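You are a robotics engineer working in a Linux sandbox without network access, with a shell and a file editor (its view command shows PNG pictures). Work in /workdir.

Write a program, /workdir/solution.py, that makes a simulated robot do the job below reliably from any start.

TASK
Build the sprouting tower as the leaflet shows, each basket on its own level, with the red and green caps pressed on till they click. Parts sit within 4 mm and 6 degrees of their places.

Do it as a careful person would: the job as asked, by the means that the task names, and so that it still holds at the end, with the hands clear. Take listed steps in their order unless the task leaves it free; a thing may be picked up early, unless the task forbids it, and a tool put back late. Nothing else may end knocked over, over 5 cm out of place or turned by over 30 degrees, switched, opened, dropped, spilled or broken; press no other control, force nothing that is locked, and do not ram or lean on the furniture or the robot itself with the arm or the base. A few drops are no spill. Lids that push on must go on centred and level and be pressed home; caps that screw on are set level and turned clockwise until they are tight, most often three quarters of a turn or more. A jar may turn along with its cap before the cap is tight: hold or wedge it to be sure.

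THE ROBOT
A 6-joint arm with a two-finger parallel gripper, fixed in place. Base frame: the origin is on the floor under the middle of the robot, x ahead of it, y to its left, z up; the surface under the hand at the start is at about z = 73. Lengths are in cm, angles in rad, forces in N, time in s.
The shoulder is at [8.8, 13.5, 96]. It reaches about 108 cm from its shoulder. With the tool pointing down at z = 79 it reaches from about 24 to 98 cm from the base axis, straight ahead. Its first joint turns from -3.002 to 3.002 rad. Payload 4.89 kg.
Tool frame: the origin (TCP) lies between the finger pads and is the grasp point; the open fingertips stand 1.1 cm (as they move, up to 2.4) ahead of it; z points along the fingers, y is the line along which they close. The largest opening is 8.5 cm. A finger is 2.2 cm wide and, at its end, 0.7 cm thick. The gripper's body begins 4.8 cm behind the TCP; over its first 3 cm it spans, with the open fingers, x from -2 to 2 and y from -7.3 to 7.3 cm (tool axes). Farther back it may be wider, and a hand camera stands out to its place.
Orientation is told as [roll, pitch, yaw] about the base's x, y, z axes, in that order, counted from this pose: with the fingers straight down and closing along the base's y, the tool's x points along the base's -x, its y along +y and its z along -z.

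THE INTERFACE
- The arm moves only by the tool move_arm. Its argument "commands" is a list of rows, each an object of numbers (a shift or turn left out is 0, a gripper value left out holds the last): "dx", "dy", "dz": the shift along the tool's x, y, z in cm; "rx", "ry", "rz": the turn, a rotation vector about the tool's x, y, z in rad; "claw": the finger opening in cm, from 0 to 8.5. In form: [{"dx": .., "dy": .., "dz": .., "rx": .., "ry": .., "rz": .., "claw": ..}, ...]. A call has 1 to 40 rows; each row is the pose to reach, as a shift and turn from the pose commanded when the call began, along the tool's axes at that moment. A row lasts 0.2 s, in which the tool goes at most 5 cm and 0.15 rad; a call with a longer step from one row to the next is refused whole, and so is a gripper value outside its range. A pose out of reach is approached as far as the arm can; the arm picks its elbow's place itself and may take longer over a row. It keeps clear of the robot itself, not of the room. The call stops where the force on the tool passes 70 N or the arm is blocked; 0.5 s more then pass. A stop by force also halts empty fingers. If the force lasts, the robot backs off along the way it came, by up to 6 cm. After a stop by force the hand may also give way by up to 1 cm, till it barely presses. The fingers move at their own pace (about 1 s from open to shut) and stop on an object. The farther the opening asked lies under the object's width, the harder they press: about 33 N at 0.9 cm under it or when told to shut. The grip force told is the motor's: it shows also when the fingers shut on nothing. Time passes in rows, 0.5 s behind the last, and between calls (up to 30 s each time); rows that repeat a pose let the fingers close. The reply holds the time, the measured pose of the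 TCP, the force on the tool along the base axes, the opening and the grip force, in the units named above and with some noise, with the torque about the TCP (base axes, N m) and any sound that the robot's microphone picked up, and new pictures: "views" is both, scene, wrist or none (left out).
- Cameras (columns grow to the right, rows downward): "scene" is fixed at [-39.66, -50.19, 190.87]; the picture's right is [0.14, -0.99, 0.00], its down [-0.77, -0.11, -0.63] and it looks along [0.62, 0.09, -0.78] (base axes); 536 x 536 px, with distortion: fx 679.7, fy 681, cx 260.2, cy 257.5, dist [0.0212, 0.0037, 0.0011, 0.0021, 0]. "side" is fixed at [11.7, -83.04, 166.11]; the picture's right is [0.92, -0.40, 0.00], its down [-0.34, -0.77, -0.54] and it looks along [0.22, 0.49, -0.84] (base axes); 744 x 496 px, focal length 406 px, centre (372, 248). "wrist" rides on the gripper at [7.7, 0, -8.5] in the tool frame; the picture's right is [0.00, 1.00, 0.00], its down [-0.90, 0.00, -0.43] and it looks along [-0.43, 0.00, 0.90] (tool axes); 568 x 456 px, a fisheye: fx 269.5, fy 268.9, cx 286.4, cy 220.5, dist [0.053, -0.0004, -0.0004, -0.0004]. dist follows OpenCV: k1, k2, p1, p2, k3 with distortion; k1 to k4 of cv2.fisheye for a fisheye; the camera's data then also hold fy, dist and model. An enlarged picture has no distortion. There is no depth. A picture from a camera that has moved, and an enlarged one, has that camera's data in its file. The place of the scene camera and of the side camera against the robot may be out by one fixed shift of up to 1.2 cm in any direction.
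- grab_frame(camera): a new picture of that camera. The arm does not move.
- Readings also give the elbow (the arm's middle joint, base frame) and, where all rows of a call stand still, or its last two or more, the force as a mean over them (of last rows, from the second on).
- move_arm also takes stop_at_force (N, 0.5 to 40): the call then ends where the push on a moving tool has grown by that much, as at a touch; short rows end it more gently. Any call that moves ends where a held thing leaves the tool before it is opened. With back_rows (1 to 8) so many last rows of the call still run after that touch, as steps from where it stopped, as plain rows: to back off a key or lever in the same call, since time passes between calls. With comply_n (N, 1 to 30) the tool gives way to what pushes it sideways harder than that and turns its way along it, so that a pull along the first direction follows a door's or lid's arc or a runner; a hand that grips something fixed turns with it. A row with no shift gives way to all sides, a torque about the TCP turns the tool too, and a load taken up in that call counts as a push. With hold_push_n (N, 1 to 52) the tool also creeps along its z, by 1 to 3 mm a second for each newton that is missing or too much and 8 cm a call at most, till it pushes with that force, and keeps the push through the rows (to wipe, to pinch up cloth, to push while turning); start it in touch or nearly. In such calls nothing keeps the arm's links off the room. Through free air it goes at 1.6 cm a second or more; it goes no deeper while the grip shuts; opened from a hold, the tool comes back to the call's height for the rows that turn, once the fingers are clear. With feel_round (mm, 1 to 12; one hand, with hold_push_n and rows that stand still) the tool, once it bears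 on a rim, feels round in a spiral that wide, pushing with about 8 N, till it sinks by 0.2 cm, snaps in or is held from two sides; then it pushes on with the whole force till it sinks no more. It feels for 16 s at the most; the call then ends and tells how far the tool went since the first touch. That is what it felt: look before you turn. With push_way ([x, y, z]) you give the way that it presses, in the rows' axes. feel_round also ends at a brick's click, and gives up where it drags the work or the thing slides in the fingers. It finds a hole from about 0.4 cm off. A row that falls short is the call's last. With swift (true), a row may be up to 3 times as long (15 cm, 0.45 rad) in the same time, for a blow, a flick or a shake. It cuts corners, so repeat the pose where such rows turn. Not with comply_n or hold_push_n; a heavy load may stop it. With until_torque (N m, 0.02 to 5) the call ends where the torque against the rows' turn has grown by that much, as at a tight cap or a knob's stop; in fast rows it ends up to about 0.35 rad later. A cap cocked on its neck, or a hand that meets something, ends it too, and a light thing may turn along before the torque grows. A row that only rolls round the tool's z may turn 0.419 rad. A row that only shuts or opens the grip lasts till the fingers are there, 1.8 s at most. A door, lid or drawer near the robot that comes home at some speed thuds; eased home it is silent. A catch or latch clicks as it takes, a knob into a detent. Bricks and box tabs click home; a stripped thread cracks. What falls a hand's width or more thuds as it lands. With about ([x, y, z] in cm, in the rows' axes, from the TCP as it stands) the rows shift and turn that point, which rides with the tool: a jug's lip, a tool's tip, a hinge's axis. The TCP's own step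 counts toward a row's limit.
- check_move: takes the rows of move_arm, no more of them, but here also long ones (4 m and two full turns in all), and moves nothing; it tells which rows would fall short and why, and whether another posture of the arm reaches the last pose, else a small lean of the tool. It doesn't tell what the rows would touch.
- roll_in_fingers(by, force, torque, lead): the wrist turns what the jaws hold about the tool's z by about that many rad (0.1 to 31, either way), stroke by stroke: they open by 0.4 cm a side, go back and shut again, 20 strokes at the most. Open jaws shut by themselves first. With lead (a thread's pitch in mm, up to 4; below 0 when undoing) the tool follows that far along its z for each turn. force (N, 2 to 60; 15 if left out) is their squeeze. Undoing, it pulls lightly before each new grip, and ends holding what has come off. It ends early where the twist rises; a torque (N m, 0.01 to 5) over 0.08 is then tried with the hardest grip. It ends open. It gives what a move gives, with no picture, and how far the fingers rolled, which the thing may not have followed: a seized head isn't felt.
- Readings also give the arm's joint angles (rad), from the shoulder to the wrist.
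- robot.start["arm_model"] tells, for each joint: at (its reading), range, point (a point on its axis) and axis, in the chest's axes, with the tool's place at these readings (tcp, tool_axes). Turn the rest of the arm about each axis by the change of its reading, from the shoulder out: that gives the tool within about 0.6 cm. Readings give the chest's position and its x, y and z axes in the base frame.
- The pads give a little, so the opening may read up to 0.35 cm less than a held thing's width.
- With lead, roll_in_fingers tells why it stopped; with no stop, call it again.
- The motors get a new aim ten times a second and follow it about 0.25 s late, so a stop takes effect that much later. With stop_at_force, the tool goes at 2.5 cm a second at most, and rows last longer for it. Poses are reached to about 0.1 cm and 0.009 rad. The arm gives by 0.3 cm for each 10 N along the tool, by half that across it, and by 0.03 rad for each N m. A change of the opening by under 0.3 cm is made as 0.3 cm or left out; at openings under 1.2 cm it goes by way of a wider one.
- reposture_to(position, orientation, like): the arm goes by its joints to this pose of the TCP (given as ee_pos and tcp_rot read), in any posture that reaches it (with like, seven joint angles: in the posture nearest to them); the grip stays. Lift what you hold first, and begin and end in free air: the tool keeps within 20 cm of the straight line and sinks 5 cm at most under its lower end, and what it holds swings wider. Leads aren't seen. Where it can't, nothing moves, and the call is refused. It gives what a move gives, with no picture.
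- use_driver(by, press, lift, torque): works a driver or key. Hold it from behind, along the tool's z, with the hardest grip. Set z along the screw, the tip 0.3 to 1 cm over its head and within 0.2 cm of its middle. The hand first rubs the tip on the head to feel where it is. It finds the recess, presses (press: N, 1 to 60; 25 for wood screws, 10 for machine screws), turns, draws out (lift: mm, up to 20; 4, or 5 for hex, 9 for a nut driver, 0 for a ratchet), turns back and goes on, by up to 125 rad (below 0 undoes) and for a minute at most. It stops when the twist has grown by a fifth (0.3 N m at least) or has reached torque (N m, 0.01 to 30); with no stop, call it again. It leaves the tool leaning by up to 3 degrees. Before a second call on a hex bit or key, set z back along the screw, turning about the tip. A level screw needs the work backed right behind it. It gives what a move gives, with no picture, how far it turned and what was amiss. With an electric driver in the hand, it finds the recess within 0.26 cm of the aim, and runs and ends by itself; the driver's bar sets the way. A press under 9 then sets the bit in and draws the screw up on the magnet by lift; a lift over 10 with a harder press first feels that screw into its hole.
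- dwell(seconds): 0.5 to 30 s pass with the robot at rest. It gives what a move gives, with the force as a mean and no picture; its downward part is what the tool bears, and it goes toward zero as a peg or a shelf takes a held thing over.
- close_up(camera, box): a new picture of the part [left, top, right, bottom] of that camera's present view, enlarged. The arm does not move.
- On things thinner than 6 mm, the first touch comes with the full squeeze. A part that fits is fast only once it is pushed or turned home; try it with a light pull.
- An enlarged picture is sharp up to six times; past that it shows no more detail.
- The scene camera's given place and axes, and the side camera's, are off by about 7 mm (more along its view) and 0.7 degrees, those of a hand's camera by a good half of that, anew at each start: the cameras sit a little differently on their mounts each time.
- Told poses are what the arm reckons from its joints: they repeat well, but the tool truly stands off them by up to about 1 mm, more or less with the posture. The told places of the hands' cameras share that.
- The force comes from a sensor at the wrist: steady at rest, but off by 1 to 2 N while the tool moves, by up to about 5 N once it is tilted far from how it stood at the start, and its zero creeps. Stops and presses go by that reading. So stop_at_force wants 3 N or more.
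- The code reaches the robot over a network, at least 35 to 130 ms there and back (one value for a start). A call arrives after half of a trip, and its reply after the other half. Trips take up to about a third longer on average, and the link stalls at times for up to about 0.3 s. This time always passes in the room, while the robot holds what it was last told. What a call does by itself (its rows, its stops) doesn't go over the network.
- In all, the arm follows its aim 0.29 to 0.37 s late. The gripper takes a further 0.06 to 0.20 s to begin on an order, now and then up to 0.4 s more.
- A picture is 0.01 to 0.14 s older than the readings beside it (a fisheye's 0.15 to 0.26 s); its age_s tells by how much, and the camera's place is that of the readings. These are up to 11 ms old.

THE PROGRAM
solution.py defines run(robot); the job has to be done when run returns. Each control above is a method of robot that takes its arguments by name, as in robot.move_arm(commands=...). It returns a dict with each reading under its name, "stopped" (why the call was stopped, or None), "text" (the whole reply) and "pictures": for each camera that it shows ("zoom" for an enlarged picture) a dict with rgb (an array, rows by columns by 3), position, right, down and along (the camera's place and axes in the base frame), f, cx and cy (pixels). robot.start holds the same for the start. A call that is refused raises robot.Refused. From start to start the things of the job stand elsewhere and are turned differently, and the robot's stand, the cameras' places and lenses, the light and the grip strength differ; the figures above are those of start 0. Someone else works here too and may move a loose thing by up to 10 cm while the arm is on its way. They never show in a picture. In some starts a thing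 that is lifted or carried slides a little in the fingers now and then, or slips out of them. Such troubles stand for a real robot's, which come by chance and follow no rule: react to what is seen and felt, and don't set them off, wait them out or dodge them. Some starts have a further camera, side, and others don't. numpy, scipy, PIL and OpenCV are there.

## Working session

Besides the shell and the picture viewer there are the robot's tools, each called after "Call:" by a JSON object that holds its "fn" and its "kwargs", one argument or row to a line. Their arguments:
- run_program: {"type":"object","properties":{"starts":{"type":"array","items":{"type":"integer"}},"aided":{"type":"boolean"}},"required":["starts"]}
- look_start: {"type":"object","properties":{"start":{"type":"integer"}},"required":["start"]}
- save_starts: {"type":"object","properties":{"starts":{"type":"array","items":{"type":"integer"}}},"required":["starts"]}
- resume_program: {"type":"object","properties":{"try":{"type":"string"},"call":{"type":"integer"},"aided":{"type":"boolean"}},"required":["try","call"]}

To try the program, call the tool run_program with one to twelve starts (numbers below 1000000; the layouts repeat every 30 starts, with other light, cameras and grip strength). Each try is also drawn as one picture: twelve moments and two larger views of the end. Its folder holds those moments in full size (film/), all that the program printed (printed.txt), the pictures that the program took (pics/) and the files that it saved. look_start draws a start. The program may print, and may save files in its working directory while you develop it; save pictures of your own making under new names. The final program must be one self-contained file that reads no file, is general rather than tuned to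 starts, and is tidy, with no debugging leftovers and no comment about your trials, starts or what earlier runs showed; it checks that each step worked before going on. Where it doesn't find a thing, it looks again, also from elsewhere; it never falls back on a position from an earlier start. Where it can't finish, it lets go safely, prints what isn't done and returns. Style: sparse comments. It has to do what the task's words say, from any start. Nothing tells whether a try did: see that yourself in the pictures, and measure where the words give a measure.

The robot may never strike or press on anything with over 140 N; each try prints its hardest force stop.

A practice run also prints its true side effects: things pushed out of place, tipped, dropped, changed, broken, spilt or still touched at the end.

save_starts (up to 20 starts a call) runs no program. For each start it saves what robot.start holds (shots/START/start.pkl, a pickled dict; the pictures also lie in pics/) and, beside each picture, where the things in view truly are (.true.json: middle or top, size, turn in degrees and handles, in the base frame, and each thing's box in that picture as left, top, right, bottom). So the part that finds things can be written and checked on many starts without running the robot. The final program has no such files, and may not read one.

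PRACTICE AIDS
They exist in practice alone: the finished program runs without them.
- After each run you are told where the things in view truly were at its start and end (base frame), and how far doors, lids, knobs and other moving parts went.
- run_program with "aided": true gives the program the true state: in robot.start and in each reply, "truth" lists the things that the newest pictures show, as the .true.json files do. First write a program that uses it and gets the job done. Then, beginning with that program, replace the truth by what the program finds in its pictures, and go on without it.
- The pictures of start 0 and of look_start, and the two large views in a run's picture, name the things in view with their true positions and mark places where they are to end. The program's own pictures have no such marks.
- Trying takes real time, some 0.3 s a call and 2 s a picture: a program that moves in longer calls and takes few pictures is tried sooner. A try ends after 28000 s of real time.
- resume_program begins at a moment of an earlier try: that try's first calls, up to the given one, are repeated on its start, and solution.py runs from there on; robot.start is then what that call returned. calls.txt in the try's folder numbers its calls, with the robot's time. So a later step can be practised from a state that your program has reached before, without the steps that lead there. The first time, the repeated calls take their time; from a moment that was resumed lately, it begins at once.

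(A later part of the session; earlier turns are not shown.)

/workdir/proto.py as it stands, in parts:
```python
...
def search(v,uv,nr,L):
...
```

View /workdir/tmp/m.png

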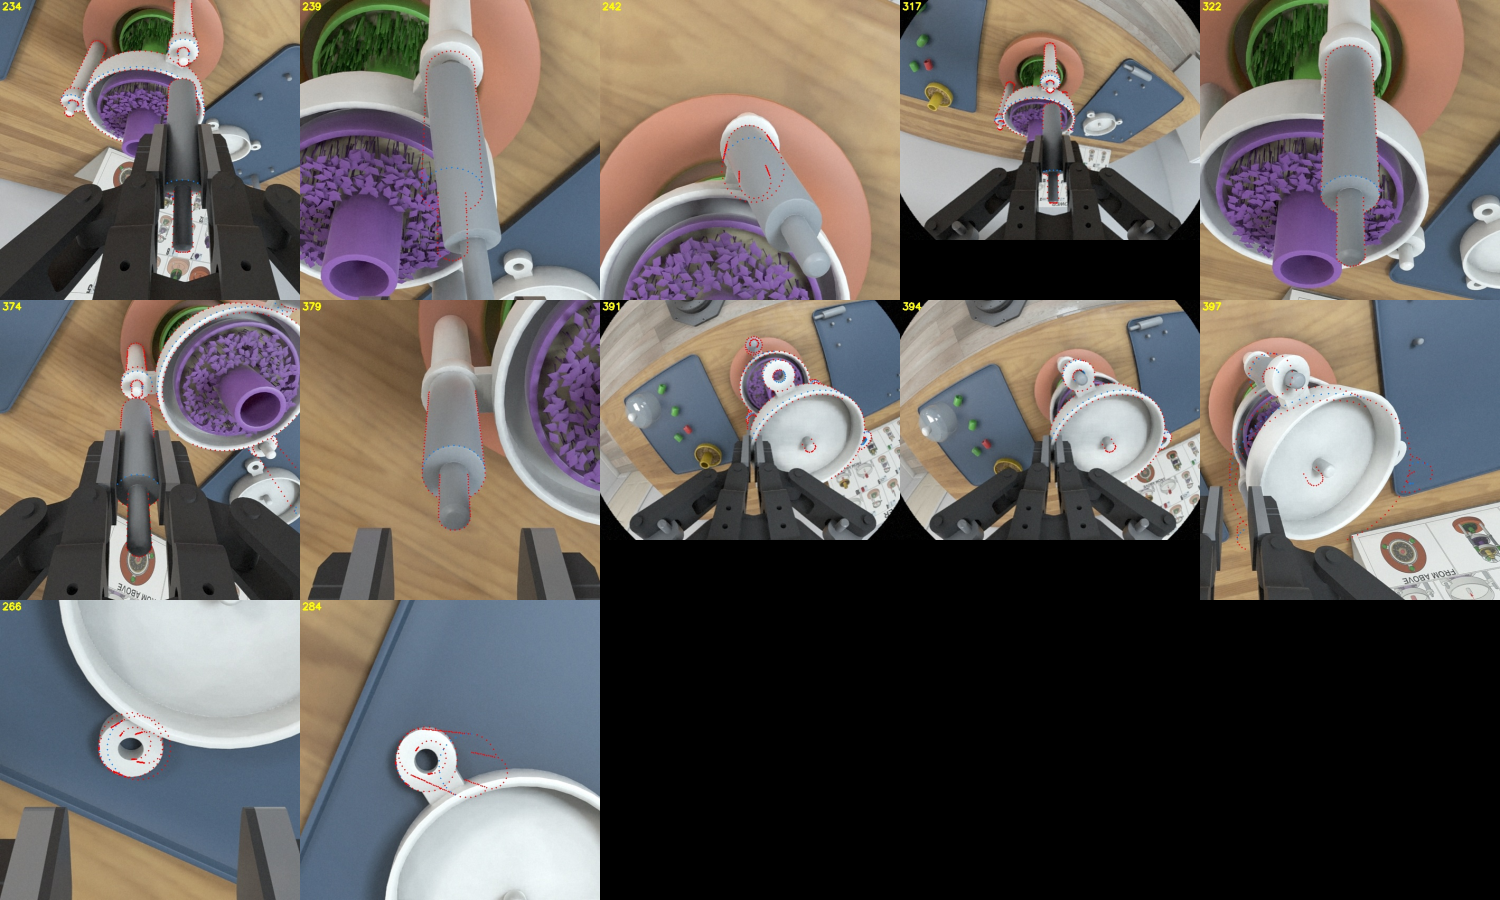

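```bash
cd /workdir; sed -n '/^\[229\]/,/^\[247\]/p' runs/022_start34/log.txt | grep -v hits | cut -c1-200; sed -n '233,247p' runs/022_start34/calls.txt; ls runs/022_start34/ | grep -v jpg | tr '\n' ' '; ls runs/022_start34/film; echo; grep -h "fit sits.* post" runs/0{10,11,12,14,18,22}*/log.txt | python3 -c "
import sys,re
S=[]
for l in sys.stdin:
    m=re.search(r'sits (\w+) post 1 (\S+) .* d \[(.*?)\] \[(.*?)\]',l); S.append((float(m[2]),m[1],m[3],m[4]))
print(len(S)); print(*sorted(S)[:6],sep='\n'); print(*sorted(S,key=lambda s:-max(abs(float(x)) for x in s[3].split()))[:6],sep='\n')"
```

```text
[229] move {'stop_at_force': 5} t 431.5 [101.06 -13.88  79.28] F [0.2, 0.7, 0.9] w 3.44 0.1 
[230] move 0.9 t 433.2 [101.07 -13.88  79.31] F [0.6, 0.2, 1.9] w 1.8 29.8 
[231] picked short post posture [-0.31 86.89 82.25 -0.33  0.1   0.29] stretch 78
[234]  fit check_hold short post 1 0.78 [ 56.04 -24.45  90.28] d [-0.02 -0.02 -0.11] [-0.3 -0.1 -0. ] view 234
[234]  fit line_up pin 8 0.85 [ 68.41 -25.6   76.2 ] d [ 0.13 -0.07  0.  ] [-0.   0.  -0.2] view 234
[234] seat [ 56.18 -24.36  86.  ] hand z 91.7
[236] move {'stop_at_force': 5} t 447.6 [ 55.78 -24.3   91.81] F [0.1, 0.2, 1.8] w 1.8 28.7 stopped in row 19: touch
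[237] move 2.8 t 448.9 [ 55.78 -24.31  91.81] F [0.0, 0.4, 1.5] w 2.84 0.1 
[239]  fit sits short post 1 0.21 [ 56.13 -24.39  86.01] d [-0.05 -0.03  0.01] [-0.2  0.6  0. ] view 239
[239] lost short post [ 56.18 -24.36  90.5 ]
[239] TROUBLE in place the short post did not stay on its seat
[242]  fit sits short post 1 0.40 [ 56.13 -24.4   86.34] d [-0.05 -0.04  0.34] [-1.1 -0.4 -0. ] view 242
[245] move  t 461.8 [ 61.23 -17.83  95.63] F [0.8, -0.3, -0.7] w 2.84 0.0 heard: thud, thud
[246]  TRUE lost short post []
[248]  fit study short post 1 0.27 [ 62.71 -26.87  96.29] d [ 0.01 -0.03  0.  ] [0. 0. 0.] view 248
[248]  fit study short post 1 0.36 [ 63.19 -26.48  96.41] d [0.61 0.09 0.12] [-0.3  5.6 -0. ] view 248
[250]  fit study short post 1 0.31 [ 68.58 -25.25  85.88] d [ 0.12  1.4  -0.01] [  0.   -0.  -10.3] view 250
[250]  fit study short post 1 0.30 [ 68.52 -25.26  85.74] d [ 0.06  0.01 -0.14] [-0.  -1.1 -0.2] view 250
[254]  TRUE lost short post []
[256]  fit study short post 1 0.29 [ 86.44 -14.16  75.82] d [-0.81  1.11  0.  ] [-0. -0.  0.] view 256
[256]  fit study short post 1 0.31 [ 86.55 -14.12  75.95] d [ 0.11 -0.03  0.13] [0.9 0.8 0. ] view 256
[258]  fit study short post 1 0.21 [ 88.97 -23.24  76.62] d [ 0.23  0.15 -0.01] [ 0.  -0.   5.6] view 258
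[258]  fit study short post 1 0.25 [ 88.92 -23.29  76.42] d [ 0.03  0.06 -0.2 ] [ 0.   3.8 -0.4] view 258
[260]  fit study short post 1 0.46 [118.39 -18.28  73.87] d [-0.69 -0.88  0.01] [-0.   0.   5.7] view 260
[260]  fit study short post 1 0.50 [118.35 -18.27  74.  ] d [ 0.04 -0.02  0.13] [-0.  -1.7 -5.5] view 260
[262]  fit study short post 1 0.28 [ 81.29 -21.11  74.89] d [-0.13 -0.1  -0.  ] [ 0.  -0.  -0.5] view 262
[262]  fit study short post 1 0.27 [ 81.34 -21.12  74.97] d [ 0.   -0.04  0.08] [ 0.  -0.1  1.2] view 262
[264]  fit study short post 1 0.45 [112.58 -24.82  73.48] d [-0.37 -0.83  0.  ] [ 0.  -0.  12.3] view 264
[264]  fit study short post 1 0.45 [112.56 -24.87  73.31] d [ 0.01  0.05 -0.17] [-0.  -3.   0.2] view 264
[266]  fit study short post 1 0.46 [ 93.36 -23.71  74.71] d [0.01 0.53 0.01] [-0. -0.  0.] view 266
[266]  fit study short post 1 0.69 [ 93.22 -23.64  74.98] d [0.15 0.   0.27] [-2.6  0.2 -0. ] view 266
[266] took in [('short post', [91.1, -22.8, 79.0], 0.5)]
[268] move 3.4000000000000004 t 541.4 [ 87.9  -21.31  91.24] F [0.6, 0.6, -0.2] w 3.44 0.1 
[271]  refresh short post 0.42 [ 93.18 -23.63  75.07]
[272]  fit study short post 1 0.27 [ 93.98 -23.46  75.07] d [-0.69 -0.45  0.  ] [-0.  0.  0.] view 272
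[272]  fit study short post 1 0.35 [ 93.94 -23.48  74.87] d [ 0.03  0.03 -0.2 ] [-2.  -2.5 -0. ] view 272
[272] lost short post [ 91.96 -22.85  78.86]
[272] TROUBLE in inspect the short post is not where it was
[278]  TRUE lost short post []
[280]  fit study short post 1 0.11 [ 83.36 -18.82  75.81] d [-0.28  0.8   0.  ] [-0.  0. -0.] view 280
[280]  fit study short post 1 0.26 [ 83.41 -18.21  75.65] d [-0.11 -0.6  -0.16] [-6.7  5.4 -0. ] view 280
[282]  fit study short post 1 0.22 [ 88.92 -23.27  76.68] d [-0.1  -0.19 -0.  ] [-0.  -0.   0.1] view 282
[282]  fit study short post 1 0.26 [ 88.9  -23.31  76.23] d [ 0.01  0.05 -0.45] [-0.  -0.3 -0.3] view 282
[284]  fit study short post 1 0.28 [ 81.15 -20.9   74.59] d [-0.   -0.04 -0.  ] [-0. -0.  0.] view 284
[284]  fit study short post 1 0.76 [ 81.52 -21.08  74.64] d [-0.17 -0.38  0.05] [-7.5 -8.7  0.4] view 284
[284] took in [('short post', [80.9, -20.6, 79.2], 0.2)]
[286] move 3.4000000000000004 t 586.8 [ 86.14 -21.07  91.55] F [0.5, -1.0, 0.3] w 3.44 0.1 
[288]  refresh short post 0.33 [ 81.51 -21.07  74.76]
[289]  fit study short post 1 0.25 [ 81.16 -20.68  74.76] d [ 0.52 -0.05 -0.  ] [-0.  0.  0.] view 289
[289]  fit study short post 1 0.58 [ 81.36 -20.59  74.49] d [-0.09 -0.21 -0.27] [-10.8  10.8   0. ] view 289
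[291] move 3.4000000000000004 t 592.2 [ 80.75 -20.43  87.84] F [-0.1, 0.9, 1.0] w 3.44 0.0 
[293]  refresh short post 0.37 [ 81.14 -20.51  74.97]
[294]  fit study short post 1 0.27 [ 81.15 -20.5   74.97] d [-0.01 -0.02  0.  ] [-0.  0.  0.] view 294
[294]  fit study short post 1 0.36 [ 80.56 -20.8   74.82] d [ 0.5   0.43 -0.15] [ 3.6  5.9 -0. ] view 294
[294] lost short post [ 78.51 -20.    78.74]
[294] TROUBLE in inspect the short post is not where it was
[299]  TRUE lost short post []
[299]  fit find_tower base 12 0.79 [ 61.8  -28.44  73.  ] d [-0.14  0.07  0.  ] [-0.  -0.  -0.2] view 299
[299] found tower [ 61.8  -28.44  73.  ] 0.419
[303]  TRUE lost short post []
[305]  fit study short post 1 0.89 [ 72.44 -42.53  73.9 ] d [ 0.09 -0.05  0.01] [ 0. -0.  0.] view 305
[305] took in [('short post', [72.9, -38.1, 73.9], 1.6)]
[307] move 3.4000000000000004 t 619.2 [ 77.44 -40.7   86.41] F [0.3, -0.5, 0.7] w 3.44 0.1 
[310]  fit study short post 1 0.87 [105.25  -9.79  73.51] d [-0.06  0.    0.01] [0. 0. 0.] view 310
[312] move {'stop_at_force': 5} t 629.8 [104.67  -9.65  79.26] F [-0.8, 0.9, 1.2] w 3.44 0.0 
[313] move 0.9 t 631.3 [104.66  -9.6   79.28] F [-1.0, -0.2, 0.9] w 1.76 27.6 
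[314] picked short post posture [-0.23 86.69 82.21 -0.5  -0.01 -0.03] stretch 78
[317]  fit check_hold short post 1 0.67 [ 55.99 -24.11  90.18] d [ 0.01  0.03 -0.16] [0.1 0.2 0. ] view 317
[317]  fit line_up pin 8 0.88 [ 68.28 -25.61  76.2 ] d [-0.01 -0.06  0.  ] [-0.   0.  -0.1] view 317
[317] seat [ 56.05 -24.3   86.  ] hand z 91.64
[319] move {'stop_at_force': 5} t 645.8 [ 55.46 -24.11  91.76] F [-0.5, 0.3, 1.3] w 1.76 27.5 stopped in row 18: touch
[320] move 2.76 t 647.1 [ 55.47 -24.11  91.76] F [-0.8, 0.1, 1.4] w 2.72 0.1 
[322]  fit sits short post 1 0.85 [ 56.03 -24.3   86.01] d [-0.03 -0.    0.01] [ 0.1  0.2 -0. ] view 322
[322] === state saved; tower 9 short post real 620 sim 649.6
[324]  fit study short post 1 0.87 [ 72.44 -42.55  73.93] d [-0.02 -0.    0.03] [ 0.  0. -0.] view 324
[329] move 3.4000000000000004 t 657.2 [ 77.52 -40.53  85.91] F [0.4, -0.4, 0.1] w 3.44 0.1 
[332]  fit study short post 1 0.84 [ 72.42 -42.54  73.93] d [0.   0.02 0.03] [ 0. -0. -0.] view 332
[332]  fit study short post 1 0.83 [ 72.42 -42.54  73.91] d [ 0.    0.   -0.01] [-0.  -0.8  0. ] view 332
[334] move {'stop_at_force': 5} t 666.9 [ 72.81 -38.88  75.71] F [0.4, 0.0, 0.2] w 3.44 0.2 
[335] move 0.9 t 668.8 [ 72.81 -38.87  75.72] F [0.8, 0.1, 0.3] w 1.8 27.7 
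[336] picked short post posture [-0.7  76.13 78.71 -0.   -0.   -0.98] stretch 66
[341]  fit check_hold short post 1 0.92 [ 53.04 -47.38  77.43] d [-0.04 -0.    0.  ] [-0.   0.1 -0. ] view 341
[342] move {'stop_at_force': 4} t 679.3 [ 51.21 -44.17  76.23] F [0.4, -0.5, 0.5] w 1.8 28.0 stopped in row 13: touch
[343] move 2.8 t 680.6 [ 51.21 -44.17  76.23] F [0.4, -0.2, 0.4] w 2.84 0.1 
[346]  fit study short post 1 0.92 [ 53.05 -47.36  74.39] d [ 0.06 -0.   -0.01] [ 0.   0.  -0.1] view 346
[349] move 3.4000000000000004 t 687.5 [ 54.61 -47.13  86.46] F [0.6, -0.2, -0.2] w 3.44 0.0 
[352]  fit study short post 1 0.93 [ 53.04 -47.36  74.42] d [0.   0.   0.04] [-0.  0.  0.] view 352
[354] move {'stop_at_force': 5} t 695.5 [ 50.62 -43.12  76.35] F [-0.6, 1.1, 1.0] w 3.44 0.1 
[355] move 0.9 t 697.2 [ 50.62 -43.12  76.36] F [-0.8, 1.2, 1.0] w 1.8 28.0 
[356] picked short post posture [-0.97 48.2  79.4  -0.55 -0.04 -0.07] stretch 40
[359]  fit check_hold short post 1 0.89 [ 50.81 -43.51  76.49] d [-0.02  0.01 -0.  ] [-0.  -0.4 -0. ] view 359
[360] move {'stop_at_force': 4} t 707.5 [ 51.74 -45.19  78.46] F [1.3, -1.0, -1.1] w 1.8 28.8 stopped in row 13: touch
[361] move 2.8 t 709.1 [ 51.74 -45.19  78.47] F [1.1, -1.3, -1.3] w 2.75 0.2 
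[364] move 3.4000000000000004 t 713.3 [ 51.76 -45.23  86.15] F [1.9, -0.8, -1.8] w 3.37 0.0 
[367]  fit study short post 1 0.88 [ 50.82 -43.59  73.5 ] d [-0.01 -0.01  0.  ] [ 0. -0.  0.] view 367
[369] move {'stop_at_force': 5} t 723.6 [ 50.83 -43.61  79.36] F [0.7, 0.1, -0.6] w 3.37 0.1 
[370] move 0.9 t 725.1 [ 50.83 -43.6   79.36] F [0.6, -0.2, -0.7] w 1.8 26.8 
[371] picked short post posture [-0.99 61.11 82.34  0.   -0.   -0.06] stretch 52
[374]  fit check_hold short post 1 0.78 [ 60.99 -35.56  90.19] d [-0.01 -0.03 -0.05] [ 0.3  0.1 -0. ] view 374
[374]  fit line_up pin 9 0.71 [ 68.29 -25.53  76.2 ] d [0.01 0.08 0.  ] [-0.   0.   0.3] view 374
[374] seat [ 61.09 -35.5   86.  ] hand z 91.81
[376] move {'stop_at_force': 5} t 737.6 [ 61.07 -35.5   91.85] F [1.2, 0.2, 0.1] w 1.8 26.2 stopped in row 19: touch
[377] move 2.8 t 739.2 [ 61.08 -35.5   91.85] F [0.7, -0.3, -0.3] w 2.75 0.1 
[379]  fit sits short post 1 0.93 [ 61.11 -35.49  85.91] d [ 0.01  0.01 -0.09] [ 0.1  0.3 -0. ] view 379
[379] === state saved; tower 10 short post real 697 sim 741.7
[381] move 1.98 t 743.5 [ 61.07 -35.48  98.94] F [0.2, -0.1, -0.6] w 1.96 0.0 
[384]  fit study dish 1 0.94 [ 88.25 -18.66  73.6 ] d [ 0.02 -0.03 -0.01] [ 0. -0. -0.] view 384
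[386] move {'stop_at_force': 5} t 752.0 [ 87.16 -23.91  76.68] F [0.3, -0.2, -0.2] w 1.96 0.1 
[387] move 0.0 t 753.8 [ 87.15 -23.9   76.67] F [0.4, -0.1, -0.3] w 0.36 32.5 
[388] picked dish posture [-0.45 83.5  79.69 -0.   -0.    0.23] stretch 74
[391]  fit check_hold dish 1 0.78 [ 64.39 -30.16  97.08] d [-0.05 -0.04 -0.07] [-0.1  0.1  1.6] view 391
[391]  fit line_up long post 7 0.90 [ 68.28 -25.5   76.2 ] d [-0.01  0.02  0.  ] [0. 0. 0.] view 391
[391] seat [ 61.8  -28.41  92.6 ] hand z 95.71
[393] move {'stop_at_force': 5} t 768.6 [ 56.99 -30.68  95.77] F [0.8, -0.2, -0.2] w 0.36 33.0 stopped in row 24: touch
[394]  fit sits dish 1 0.79 [ 61.83 -28.41  92.68] d [ 0.02 -0.    0.08] [ 0.4 -0.3 -0.1] view 394
[395] move 1.3599999999999999 t 770.4 [ 56.99 -30.68  95.8 ] F [0.7, 0.2, 0.3] w 1.4 0.2 
[397]  fit sits dish 1 0.11 [ 61.75 -28.44  92.6 ] d [-0.06 -0.03 -0.  ] [-0.1  0.3 -0.8] view 397
[397] lost dish [ 61.8  -28.41  93.7 ]
[397] TROUBLE in place the dish did not stay on its seat
[400]  fit sits dish 1 0.22 [ 61.87 -28.17  92.31] d [ 0.07  0.24 -0.29] [-0.   3.1 -1.8] view 400
[404]  TRUE lost dish []
[406]  fit study dish 1 0.50 [ 62.36 -28.02  91.75] d [ 0.05 -0.06  0.02] [-0.   0.  -4.6] view 406
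[406]  fit study dish 1 0.92 [ 62.38 -28.06  91.78] d [ 0.02 -0.04  0.04] [-7.  -2.4  0.3] view 406
[406] took in [('dish', [62.7, -27.9, 92.8], 0.3)]
[408] move 1.98 t 818.0 [ 67.37 -30.24 105.33] F [0.7, 0.1, -0.5] w 2.0 0.1 
[411]  fit study dish 1 0.82 [ 62.42 -28.06  91.79] d [ 0.04 -0.02  0.  ] [-0.  -0.  -0.1] view 411
[411]  fit study dish 1 0.83 [ 62.43 -28.08  91.76] d [ 0.   -0.01 -0.03] [-0.2 -0.2  0. ] view 411
[413] move {'stop_at_force': 5} t 827.8 [ 63.73 -22.31  93.9 ] F [1.5, 0.3, -1.6] w 2.0 0.1 
[414] move 0.0 t 829.5 [ 63.74 -22.31  93.9 ] F [1.4, 0.1, -1.5] w 0.49 34.7 
[415] picked dish posture [-0.48 66.64 96.9   0.22 -0.27  0.36] stretch 62
[418]  fit check_hold dish 1 0.84 [ 64.06 -30.31  96.88] d [-0.01  0.04  0.07] [ 0.1 -0.9  0. ] view 418
[418]  fit line_up long post 7 0.83 [ 68.25 -25.5   76.2 ] d [-0.03 -0.    0.  ] [-0.   0.  -0.1] view 418
[418] seat [ 61.77 -28.41  92.6 ] hand z 95.85
[420] move {'stop_at_force': 5} t 842.7 [ 62.34 -23.1   95.83] F [0.7, -0.6, -0.4] w 0.49 34.1 stopped in row 25: touch
[421]  fit sits dish 1 0.81 [ 61.74 -28.43  92.63] d [-0.03 -0.03  0.03] [-0.7  0.8 -0. ] view 421
[422] move 1.49 t 844.4 [ 62.34 -23.1   95.85] F [0.8, -0.7, 0.1] w 1.48 0.0 
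[424]  fit sits dish 1 0.16 [ 61.82 -28.35  92.73] d [0.04 0.05 0.13] [ 1.2 -1.4 -0.5] view 424
[424] lost dish [ 61.77 -28.41  93.7 ]
[424] TROUBLE in place the dish did not stay on its seat
[427]  fit sits dish 1 0.20 [ 61.91 -28.4   92.48] d [ 0.13  0.01 -0.12] [-0.6  0.7  1.2] view 427
[431]  TRUE lost dish []
[433]  fit study dish 1 0.89 [ 62.8  -27.95  91.61] d [ 0.02 -0.03 -0.05] [ 0.  0. -0.] view 433
[433] took in [('dish', [63.2, -27.8, 92.6], 0.4)]
[435] move 1.98 t 891.1 [ 67.86 -30.02 105.26] F [1.1, 0.2, -0.4] w 2.0 0.1 
[438]  fit study dish 1 0.86 [ 62.84 -27.94  91.62] d [ 0.04 -0.01  0.01] [-0. -0. -0.] view 438
[440] move {'stop_at_force': 5} t 899.5 [ 59.49 -29.58  96.64] F [1.7, 0.2, -0.8] w 2.0 0.0 
[441] move 0.0 t 901.0 [ 59.49 -29.57  96.63] F [2.3, 0.4, -0.7] w 0.4 33.2 
[442] picked dish posture [-0.59 65.88 99.67  0.22 -0.34 -0.58] stretch 63
[445]  fit check_hold dish 1 0.77 [ 64.33 -29.98  96.95] d [-0.04 -0.02  0.01] [-0.1  0.3  1.1] view 445
[445]  fit line_up long post 7 0.86 [ 68.26 -25.54  76.2 ] d [ 0.01 -0.03  0.  ] [-0.  -0.   0.1] view 445
[445] seat [ 61.78 -28.45  92.6 ] hand z 95.77
[447] move {'stop_at_force': 5} t 914.2 [ 56.95 -30.77  95.92] F [0.6, -0.3, 0.4] w 0.4 32.8 stopped in row 24: touch
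[448]  fit sits dish 1 0.81 [ 61.8  -28.5   92.68] d [ 0.01 -0.05  0.08] [ 0.2 -0.2  0.2] view 448
[449] move 1.4 t 916.0 [ 56.95 -30.77  95.92] F [0.7, -0.5, 0.0] w 1.4 0.2 
[451]  fit sits dish 1 0.10 [ 61.78 -28.44  92.59] d [-0.01  0.01 -0.01] [ 0.3 -0.9  0.6] view 451
[451] lost dish [ 61.78 -28.45  93.7 ]
[451] TROUBLE in place the dish did not stay on its seat
[456]  TRUE lost dish []
[456]  fit find_tower base 14 0.51 [ 61.83 -28.47  73.  ] d [ 0.04 -0.02  0.  ] [-0.   0.   0.1] view 456
[456] found tower [ 61.83 -28.47  73.  ] 0.424
[458]  fit sits dish 1 0.17 [ 61.61 -28.25  92.74] d [-0.21  0.22  0.14] [-1.3 -0.9  0.2] view 458
[462]  TRUE lost dish []
[464]  fit study dish 1 0.93 [ 62.5  -28.09  91.7 ] d [ 0.01 -0.01 -0.02] [ 0.   0.  -0.1] view 464
[464] took in [('dish', [62.9, -27.9, 92.7], 0.4)]
[466] move 1.98 t 975.1 [ 67.51 -30.25 105.28] F [0.6, -0.1, -0.6] w 2.0 0.1 
[469]  fit study dish 1 0.85 [ 62.56 -28.08  91.71] d [ 0.06 -0.02  0.02] [-0.   0.  -0.1] view 469
[469]  fit study dish 1 0.84 [ 62.56 -28.08  91.71] d [-0. -0. -0.] [-0.1  0.   0. ] view 469
[471] move {'stop_at_force': 5} t 985.2 [ 63.98 -22.27  93.73] F [1.7, -0.1, -0.3] w 2.0 0.0 
[472] move 0.0 t 986.9 [ 63.98 -22.27  93.73] F [1.5, 0.0, -0.1] w 0.49 34.6 
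[473] picked dish posture [-0.47 67.31 96.71  0.24 -0.29  0.34] stretch 63
[476]  fit check_hold dish 1 0.84 [ 64.18 -30.33  96.96] d [-0.03  0.07  0.07] [ 0.1 -0.7 -0.4] view 476
[476]  fit line_up long post 7 0.81 [ 68.23 -25.61  76.2 ] d [-0.07 -0.06  0.  ] [-0.   0.  -0.2] view 476
[476] seat [ 61.74 -28.51  92.6 ] hand z 95.87
[478] move {'stop_at_force': 5} t 1000.2 [ 62.36 -23.17  95.85] F [1.4, -0.2, -1.0] w 0.49 34.2 stopped in row 25: touch
[479]  fit sits dish 1 0.81 [ 61.76 -28.52  92.64] d [ 0.02 -0.01  0.04] [-0.7  0.7 -0. ] view 479
[480] move 1.49 t 1002.1 [ 62.35 -23.17  95.86] F [0.8, -0.2, -0.2] w 1.48 0.1 
[482]  fit sits dish 1 0.20 [ 61.79 -28.17  92.37] d [ 0.04  0.33 -0.23] [1.1 2.  1.7] view 482
[482] lost dish [ 61.74 -28.51  93.7 ]
[482] TROUBLE in place the dish did not stay on its seat
[485]  fit sits dish 1 0.13 [ 61.67 -28.49  92.49] d [-0.08  0.01 -0.11] [-0.1  1.9 -0.1] view 485
[489]  TRUE lost dish []
[491]  fit study dish 1 0.36 [ 62.33 -28.42  91.19] d [ 0.01 -0.18  0.04] [-0.  -0.   9.2] view 491
[491]  fit study dish 1 0.56 [ 62.47 -28.2   91.63] d [0.23 0.11 0.43] [ 6.1 -5.6  5.5] view 491
[493]  fit study dish 1 0.15 [ 63.82 -28.8   87.66] d [-0.74  0.13 -0.01] [ 0.   0.  -0.9] view 493
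[493]  fit study dish 1 0.18 [ 63.77 -28.86  87.85] d [-0.07 -0.03  0.18] [ 4.2 -1.6  0.2] view 493
[497]  TRUE lost dish []
[501]  TRUE lost dish []
[505]  TRUE lost dish []
[507]  fit study dish 1 0.26 [ 62.35 -28.5   91.  ] d [0.02 0.23 0.  ] [0.  0.  5.1] view 507
[507]  fit study dish 1 0.49 [ 62.49 -28.44  91.24] d [ 0.15 -0.04  0.24] [ 6.6 -5.9  8.7] view 507
[511]  TRUE lost dish []
[515]  TRUE lost dish []
[519]  TRUE lost dish []
[523]  TRUE lost dish []
[525]  fit study dish 1 0.92 [ 62.48 -28.21  91.7 ] d [ 0.04 -0.01 -0.01] [0. 0. 0.] view 525
[525] took in [('dish', [62.9, -28.0, 92.7], 0.4)]
[527] move 1.98 t 1289.0 [ 67.52 -30.4  105.27] F [0.6, -0.1, -0.9] w 2.0 0.1 
[530]  fit study dish 1 0.82 [ 62.53 -28.2   91.69] d [ 0.04 -0.   -0.02] [ 0. -0. -0.] view 530
[530]  fit study dish 1 0.82 [ 62.53 -28.2   91.67] d [ 0.   -0.   -0.02] [ 0.  -0.1 -0. ] view 530
[532] move {'stop_at_force': 5} t 1298.0 [ 59.01 -29.73  96.64] F [0.9, 0.2, -0.4] w 2.0 0.0 
[533] move 0.0 t 1299.7 [ 59.01 -29.73  96.63] F [1.2, 0.1, -0.4] w 0.4 33.0 
[534] picked dish posture [-0.6  65.27 99.67  0.21 -0.33 -0.59] stretch 62
[537]  fit check_hold dish 1 0.76 [ 64.24 -30.04  96.94] d [-0.04 -0.05  0.02] [-0.1 -0.1  0.6] view 537
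[537]  fit line_up long post 7 0.84 [ 68.26 -25.56  76.2 ] d [0.03 0.05 0.  ] [-0.   0.   0.1] view 537
[537] seat [ 61.78 -28.47  92.6 ] hand z 95.78
[539] move {'stop_at_force': 5} t 1309.6 [ 56.95 -30.7   98.28] F [0.6, 0.3, 0.3] w 0.4 33.2 stopped in row 8: touch
[540] move  t 1311.7 [ 56.92 -30.7  100.16] F [0.0, -0.9, -0.5] w 0.4 33.2 heard: thud
[540] TROUBLE in place the dish did not go on to its seat
[544]  fit check_hold dish 1 0.84 [ 61.97 -25.33  97.04] d [-0.24 -0.07 -0.01] [-0.  -9.2  0.3] view 544
[547]  fit check_hold dish 1 0.87 [ 61.53 -25.43  97.07] d [-0.02  0.04 -0.04] [ 0.2 -1.7  0.2] view 547
[547]  fit line_up long post 7 0.60 [ 68.26 -25.52  76.2 ] d [0.   0.05 0.  ] [0.  0.  0.6] view 547
[547] seat [ 61.81 -28.49  92.6 ] hand z 95.7
[549] move {'stop_at_force': 5} t 1331.5 [ 66.43 -31.24  95.29] F [1.2, 0.1, 1.2] w 0.4 33.1 
[550]  fit sits dish 1 0.91 [ 61.8  -28.43  92.48] d [-0.02  0.06 -0.12] [ 1.5  1.3 -0.2] view 550
[551] move 1.4 t 1333.3 [ 66.4  -31.22  95.18] F [0.9, 0.0, -0.7] w 1.4 0.1 
[553]  fit sits dish 1 0.17 [ 61.8  -28.61  92.51] d [-0.01 -0.13 -0.09] [ 1.6 -1.2  2.1] view 553
[553] lost dish [ 61.81 -28.49  93.7 ]
[553] TROUBLE in place the dish did not stay on its seat
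[556]  fit sits dish 1 0.20 [ 61.86 -28.44  92.42] d [ 0.05  0.05 -0.18] [-0.9  0.7 -0.5] view 556
[560]  TRUE lost dish []
[562]  fit study dish 1 0.14 [ 62.75 -30.75  88.13] d [ 0.36  0.61 -0.  ] [-0.  0. -3.] view 562
[562]  fit study dish 1 0.16 [ 62.69 -30.74  87.79] d [ 0.03  0.05 -0.34] [ 1.9 -1.3 -0. ] view 562
[564]  fit study dish 1 0.16 [ 63.41 -29.32  88.11] d [-0.02 -0.97 -0.01] [-0.  -0.   0.9] view 564
[564]  fit study dish 1 0.17 [ 63.39 -29.32  88.11] d [-0.   -0.02 -0.  ] [-1.6 -1.3 -0.5] view 564
[566]  fit study dish 1 0.32 [ 62.68 -29.26  88.91] d [-0.67 -0.67  0.04] [-0. -0. -7.] view 566
[566]  fit study dish 1 0.52 [ 62.47 -28.92  89.54] d [-0.33 -0.24  0.63] [-1.3 -2.4 -5.8] view 566
[568]  fit study dish 1 0.25 [ 62.08 -30.09  89.87] d [-0.4  -0.8  -0.01] [0.  0.  8.2] view 568
[568]  fit study dish 1 0.30 [ 62.2  -29.95  89.91] d [ 0.19 -0.03  0.04] [-1.2 -3.6  1.3] view 568
[570]  fit study dish 1 0.05 [ 64.45 -28.57  90.32] d [-0.   -0.04  0.01] [ 0.  -0.   0.1] view 570
[570]  fit study dish 1 0.16 [ 64.06 -28.65  89.82] d [ 0.4  -0.04 -0.5 ] [-6.8 -2.5 -5.8] view 570
[574]  TRUE lost dish []
[578]  TRUE lost dish []
[580]  fit study dish 1 0.02 [ 63.58 -39.62  94.43] d [ 0.02  0.07 -0.01] [-0.   0.   0.9] view 580
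[580]  fit study dish 1 0.03 [ 63.58 -39.62  94.42] d [ 0.    0.01 -0.01] [0.  1.2 0.2] view 580
[584]  TRUE lost dish []
[586]  fit study dish 1 0.06 [ 63.51 -30.95  88.11] d [ 0.01 -0.05 -0.  ] [-0.   0.   0.6] view 586
[586]  fit study dish 1 0.08 [ 63.47 -30.96  88.03] d [-0.   -0.04 -0.07] [-3.9 -0.6  0.1] view 586
[588]  fit study dish 1 0.15 [ 63.22 -29.16  88.09] d [ 0.92  0.75 -0.01] [-0.  -0.  -4.5] view 588
[588]  fit study dish 1 0.27 [ 62.52 -29.74  88.74] d [0.79 0.44 0.65] [-3.8  2.7  2. ] view 588
[590]  fit study dish 1 0.29 [ 62.61 -29.2   88.59] d [-0.85 -0.18 -0.01] [-0.   0.  -3.7] view 590
[590]  fit study dish 1 0.47 [ 62.74 -29.25  89.19] d [0.09 0.12 0.6 ] [ 6.  -2.5 -3.7] view 590
[592]  fit study dish 1 0.35 [ 61.67 -29.81  90.51] d [0.22 0.73 0.03] [ 0.  -0.   6.5] view 592
[592]  fit study dish 1 0.94 [ 62.38 -29.47  91.14] d [0.48 0.62 0.63] [ 8.  -8.2  2. ] view 592
[592] took in [('dish', [62.5, -29.7, 92.2], 0.3)]
[594] move 1.98 t 1524.4 [ 65.97 -33.   104.1 ] F [1.0, -0.5, -0.2] w 2.0 0.0 
[597]  fit study dish 1 0.88 [ 62.35 -29.53  91.15] d [ 0.04 -0.06  0.01] [-0.  -0.  -0.1] view 597
[599] move {'stop_at_force': 5} t 1532.4 [ 63.75 -24.99  95.23] F [0.2, -0.7, -0.9] w 2.0 0.1 
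[600] move 0.0 t 1534.2 [ 63.75 -24.99  95.24] F [0.0, -0.6, -0.8] w 0.4 33.5 
[601] picked dish posture [-0.65 66.83 98.21  0.24  0.08  0.5 ] stretch 64
[604]  fit check_hold dish 1 0.83 [ 64.15 -30.41  96.92] d [-0.06  0.02  0.05] [ 0.1 -0.6 -0.3] view 604
[604]  fit line_up long post 7 0.82 [ 68.26 -25.59  76.2 ] d [ 0.   -0.07  0.  ] [-0.   0.  -0.5] view 604
[604] seat [ 61.79 -28.5   92.6 ] hand z 95.87
[606] move {'stop_at_force': 5} t 1547.2 [ 62.31 -23.2   95.85] F [0.1, -0.4, -1.1] w 0.4 33.1 stopped in row 25: touch
[607]  fit sits dish 1 0.82 [ 61.69 -28.54  92.55] d [-0.1  -0.03 -0.05] [0.1 1.9 0.2] view 607
[608] move 1.4 t 1548.9 [ 62.3  -23.2   95.86] F [0.0, -0.3, -0.2] w 1.4 0.1 
[610]  fit sits dish 1 0.14 [ 61.71 -28.42  92.76] d [-0.08  0.08  0.16] [0.5 0.9 0.3] view 610
[610] lost dish [ 61.79 -28.5   93.7 ]
[610] TROUBLE in place the dish did not stay on its seat
[615]  TRUE lost dish []
[615]  fit find_tower base 14 0.49 [ 61.72 -28.45  73.  ] d [-0.07  0.06  0.  ] [-0. -0.  0.] view 615
[615] TROUBLE in find_tower the tower is not seen
[618]  fit sits dish 1 0.18 [ 61.86 -28.43  92.42] d [ 0.08  0.07 -0.18] [-0.5 -0.2  1. ] view 618
[622]  TRUE lost dish []
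[624]  fit study dish 1 0.25 [ 63.57 -28.35  88.14] d [-0.52  0.63  0.01] [ 0.  -0.   4.8] view 624
[624]  fit study dish 1 0.45 [ 62.55 -28.68  89.13] d [ 0.78 -0.74  0.99] [ 0.3 -2.9 -8.3] view 624
[626]  fit study dish 1 0.15 [ 62.43 -28.09  87.45] d [-0.5  -0.46  0.03] [ -0.   0. -11.] view 626
[626]  fit study dish 1 0.29 [ 62.54 -28.16  87.45] d [-0.13  0.03  0.01] [-1.4 -6.1 -6.2] view 626
[628]  fit study dish 1 0.77 [ 62.4  -28.43  91.02] d [ 0.02 -0.02 -0.  ] [ 0.  -0.  -0.1] view 628
[628]  fit study dish 1 0.91 [ 62.54 -28.39  91.23] d [0.13 0.06 0.21] [ 3.  -3.2 -0.8] view 628
[628] took in [('dish', [62.8, -28.5, 92.3], 0.2)]
[630] move 1.98 t 1617.7 [ 67.36 -30.75 104.72] F [-0.3, -0.8, 0.3] w 2.0 0.0 
[633]  fit study dish 1 0.85 [ 62.56 -28.38  91.24] d [0.02 0.02 0.02] [ 0. -0. -0.] view 633
[635] move {'stop_at_force': 5} t 1626.0 [ 58.82 -31.62  95.11] F [0.6, -0.7, -1.2] w 2.0 0.1 
[636] move 0.0 t 1627.7 [ 58.83 -31.62  95.11] F [0.4, -0.9, -0.6] w 0.49 34.7 
[637] picked dish posture [-0.72 66.   98.11  0.23 -0.09 -0.28] stretch 63
[640]  fit check_hold dish 1 0.87 [ 61.93 -25.59  96.98] d [-0.03 -0.04  0.03] [ 0.  -0.3  0.2] view 640
[640]  fit line_up long post 7 0.74 [ 68.17 -25.53  76.2 ] d [-0.09  0.06  0.  ] [ 0.  -0.  -0.1] view 640
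[640] seat [ 61.69 -28.44  92.6 ] hand z 95.8
[642] move {'stop_at_force': 5} t 1644.0 [ 66.05 -31.61  95.34] F [0.0, -1.4, 2.6] w 0.52 34.7 
[643]  fit sits dish 1 0.84 [ 61.68 -28.41  92.4 ] d [-0.02  0.03 -0.2 ] [1.8 2.1 0. ] view 643
[644] move 1.49 t 1645.8 [ 66.02 -31.59  95.29] F [-0.3, -0.2, -0.3] w 1.48 0.0 
[646]  fit sits dish 1 0.45 [ 61.74 -28.5   92.43] d [ 0.04 -0.06 -0.17] [ 2.2  2.9 -0.5] view 646
[646] lost dish [ 61.69 -28.44  93.7 ]
[646] TROUBLE in place the dish did not stay on its seat
[649]  fit sits dish 1 0.34 [ 61.73 -28.51  92.45] d [ 0.04 -0.07 -0.15] [-0.1  0.9 -0.3] view 649
[653]  TRUE lost dish []
[655]  fit study dish 1 0.26 [ 61.66 -28.52  90.59] d [0.15 0.06 0.  ] [-0.  -0.  -0.9] view 655
[655]  fit study dish 1 0.49 [ 61.6  -28.37  91.29] d [-0.06  0.16  0.71] [ 7.8  9.4 -2. ] view 655
[657]  fit study dish 1 0.22 [ 61.4  -28.03  90.25] d [-0.06 -0.02  0.03] [0.  0.  0.4] view 657
[657]  fit study dish 1 0.46 [ 61.61 -28.14  91.  ] d [0.23 0.08 0.75] [  6.7 -11.6   8.2] view 657
[659]  fit study dish 1 0.30 [ 61.63 -29.01  89.  ] d [-0.7   0.75  0.01] [ 0.  -0.   1.9] view 659
[659]  fit study dish 1 0.50 [ 61.69 -28.59  89.41] d [-0.11  0.41  0.41] [-9.1 -4.  -0.5] view 659
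[661]  fit study dish 1 0.34 [ 60.77 -28.31  89.97] d [-0.02  0.73  0.02] [ 0. -0.  7.] view 661
[661]  fit study dish 1 0.72 [ 61.46 -28.34  90.99] d [0.54 0.43 1.02] [ -1.3 -10.9   4.5] view 661
[661] took in [('dish', [61.7, -28.5, 92.1], 0.3)]
[663] move 1.98 t 1706.2 [ 65.17 -31.6  103.53] F [0.4, -0.6, 0.3] w 2.0 0.1 
[666]  fit study dish 1 0.74 [ 61.53 -28.37  91.03] d [0.07 0.01 0.04] [ 0.  -0.   0.2] view 666
[666]  fit study dish 1 0.91 [ 61.64 -28.4   91.4 ] d [0.11 0.03 0.37] [ 1.8 -2.5 -0.4] view 666
[668] move {'stop_at_force': 5} t 1714.8 [ 62.79 -23.46  95.08] F [0.0, -0.4, -0.4] w 2.0 0.1 
[669] move 0.0 t 1716.5 [ 62.8  -23.46  95.09] F [0.6, -0.5, -0.3] w 0.4 33.4 
[670] picked dish posture [-0.62 65.08 98.13  0.22  0.01  0.51] stretch 62
[673]  fit check_hold dish 1 0.83 [ 64.04 -30.33  96.92] d [0.   0.05 0.08] [ 0.  -0.3 -0.2] view 673
[673]  fit line_up long post 7 0.83 [ 68.21 -25.55  76.2 ] d [ 0.04 -0.02  0.  ] [-0.  0. -0.] view 673
[673] seat [ 61.73 -28.45  92.6 ] hand z 95.82
[675] move {'stop_at_force': 5} t 1729.5 [ 62.37 -23.15  95.44] F [0.1, -0.4, 2.8] w 0.4 33.1 
[676]  fit sits dish 1 0.82 [ 61.67 -28.46  92.35] d [-0.07 -0.01 -0.25] [-0.   3.3 -0.5] view 676
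[677] TROUBLE in place the dish did not go on to its seat
[681]  fit check_hold dish 1 0.82 [ 58.96 -29.37  96.99] d [ 0.08  0.03 -0.01] [-0.2  3.8  0.2] view 681
[681]  fit line_up long post 7 0.69 [ 68.2  -25.47  76.2 ] d [-0.01  0.07  0.  ] [-0.   0.   0.1] view 681
[681] seat [ 61.73 -28.4   92.6 ] hand z 95.8
[683] move {'stop_at_force': 5} t 1749.4 [ 66.09 -31.47  95.4 ] F [0.3, -0.2, 1.7] w 0.43 33.7 
[684]  fit sits dish 1 0.85 [ 61.66 -28.37  92.47] d [-0.07  0.03 -0.13] [ 1.4  1.5 -0. ] view 684
[685] move 1.4 t 1751.1 [ 66.21 -31.47  95.31] F [0.4, -0.1, 0.1] w 1.4 0.0 
[687]  fit sits dish 1 0.22 [ 62.09 -28.67  92.52] d [ 0.36 -0.27 -0.08] [ 0.1 -1.3  3.1] view 687
[687] lost dish [ 61.73 -28.4   93.7 ]
[687] TROUBLE in place the dish did not stay on its seat
[692]  TRUE lost dish []
[692]  fit find_tower base 14 0.50 [ 61.75 -28.46  73.  ] d [ 0.02 -0.07  0.  ] [-0. -0.  0.] view 692
[692] TROUBLE in find_tower the tower is not seen
233 440.4 s move_arm
234 440.5 s close_up
235 443.3 s move_arm
236 447.6 s move_arm
237 448.9 s move_arm
238 451.4 s move_arm
239 451.5 s close_up
240 453.5 s move_arm
241 456.2 s move_arm
242 456.3 s close_up
243 458.9 s move_arm
244 459.0 s grab_frame
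245 461.8 s move_arm
246 461.8 s grab_frame
247 486.5 s move_arm
calls.txt film film.png log.txt pics printed.txt solution.py state0033.pkl state0067.pkl state0084.pkl state0101.pkl state0125.pkl state0143.pkl state0187.pkl state0205.pkl state0222.pkl state0322.pkl state0379.pkl views.pkl 00_0s.png
01_78s.png
02_114s.png
03_185s.png
04_261s.png
05_364s.png
06_529s.png
07_730s.png
08_988s.png
09_1287s.png
10_1519s.png
11_1774s.png

140
(0.03, 'long', '0.03 0.02 0.03', '-0.3 -0.3  0. ')
(0.21, 'short', '-0.05 -0.03  0.01', '-0.2  0.6  0. ')
(0.4, 'short', '-0.05 -0.04  0.34', '-1.1 -0.4 -0. ')
(0.46, 'long', ' 0.04 -0.02  0.04', ' 0.1 -0.2 -0. ')
(0.53, 'long', '0.07 0.   0.  ', ' 0.3 -0.2 -0. ')
(0.56, 'long', ' 0.09 -0.05  0.01', '-0.1 -0.2  0. ')
(0.78, 'short', '0.07 0.09 0.04', '1.4 0.3 0. ')
(0.4, 'short', '-0.05 -0.04  0.34', '-1.1 -0.4 -0. ')
(0.87, 'short', ' 0.04  0.06 -0.06', ' 0.8 -0.1 -0. ')
(0.86, 'short', ' 0.01 -0.01 -0.01', '-0.2  0.6  0. ')
(0.21, 'short', '-0.05 -0.03  0.01', '-0.2  0.6  0. ')
(0.95, 'short', '-0.01 -0.   -0.05', ' 0.4  0.6 -0. ')
```

```bash
cd /workdir; wc -l src/*.py solution.py; cat build.py; cat ed.py
```

```text
   108 src/a_geom.py
   157 src/b_parts.py
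   419 src/c_vision.py
   149 src/d_arm.py
   114 src/e_ground.py
   226 src/f_bench.py
   257 src/g_hands.py
   171 src/h_task.py
   150 src/z_dev.py
  1751 solution.py
  3502 total
import sys,glob,re
# build.py [final] | build.py resume <state file> [last step]
fs=sorted(glob.glob('/workdir/src/[a-z]_*.py'))
if sys.argv[1:2]==['final']: fs=fs[:-1]
s=''.join(open(f).read() for f in fs)
if sys.argv[1:2]==['resume']:
    s=s.replace('RESUME = None',f"RESUME = ({open(sys.argv[2],'rb').read()!r}, {int(re.findall('state([0-9]+)',sys.argv[2])[0])}, {sys.argv[3] if len(sys.argv)>3 else None})")
import os
s=s.replace('DROPS = 0','DROPS = '+os.environ.get('DROPS','0'))
s=s.replace('FLIP = 0','FLIP = '+os.environ.get('FLIP','0'))
open('/workdir/solution.py','w').write(s); compile(s,'s','exec')
G,P,V,A,E,B,H,T,Z=['/workdir/src/'+n+'.py' for n in('a_geom','b_parts','c_vision','d_arm','e_ground','f_bench','g_hands','h_task','z_dev')]
def sub(f,a,b,n=1):
    s=open(f).read(); assert s.count(a)>=1,(f,a); open(f,'w').write(s.replace(a,b) if n==0 else s.replace(a,b,n))
def between(f,a,b,new):
    s=open(f).read(); i=s.index(a); j=s.index(b,i) if b else len(s); open(f,'w').write(s[:i]+new+s[j:])
```

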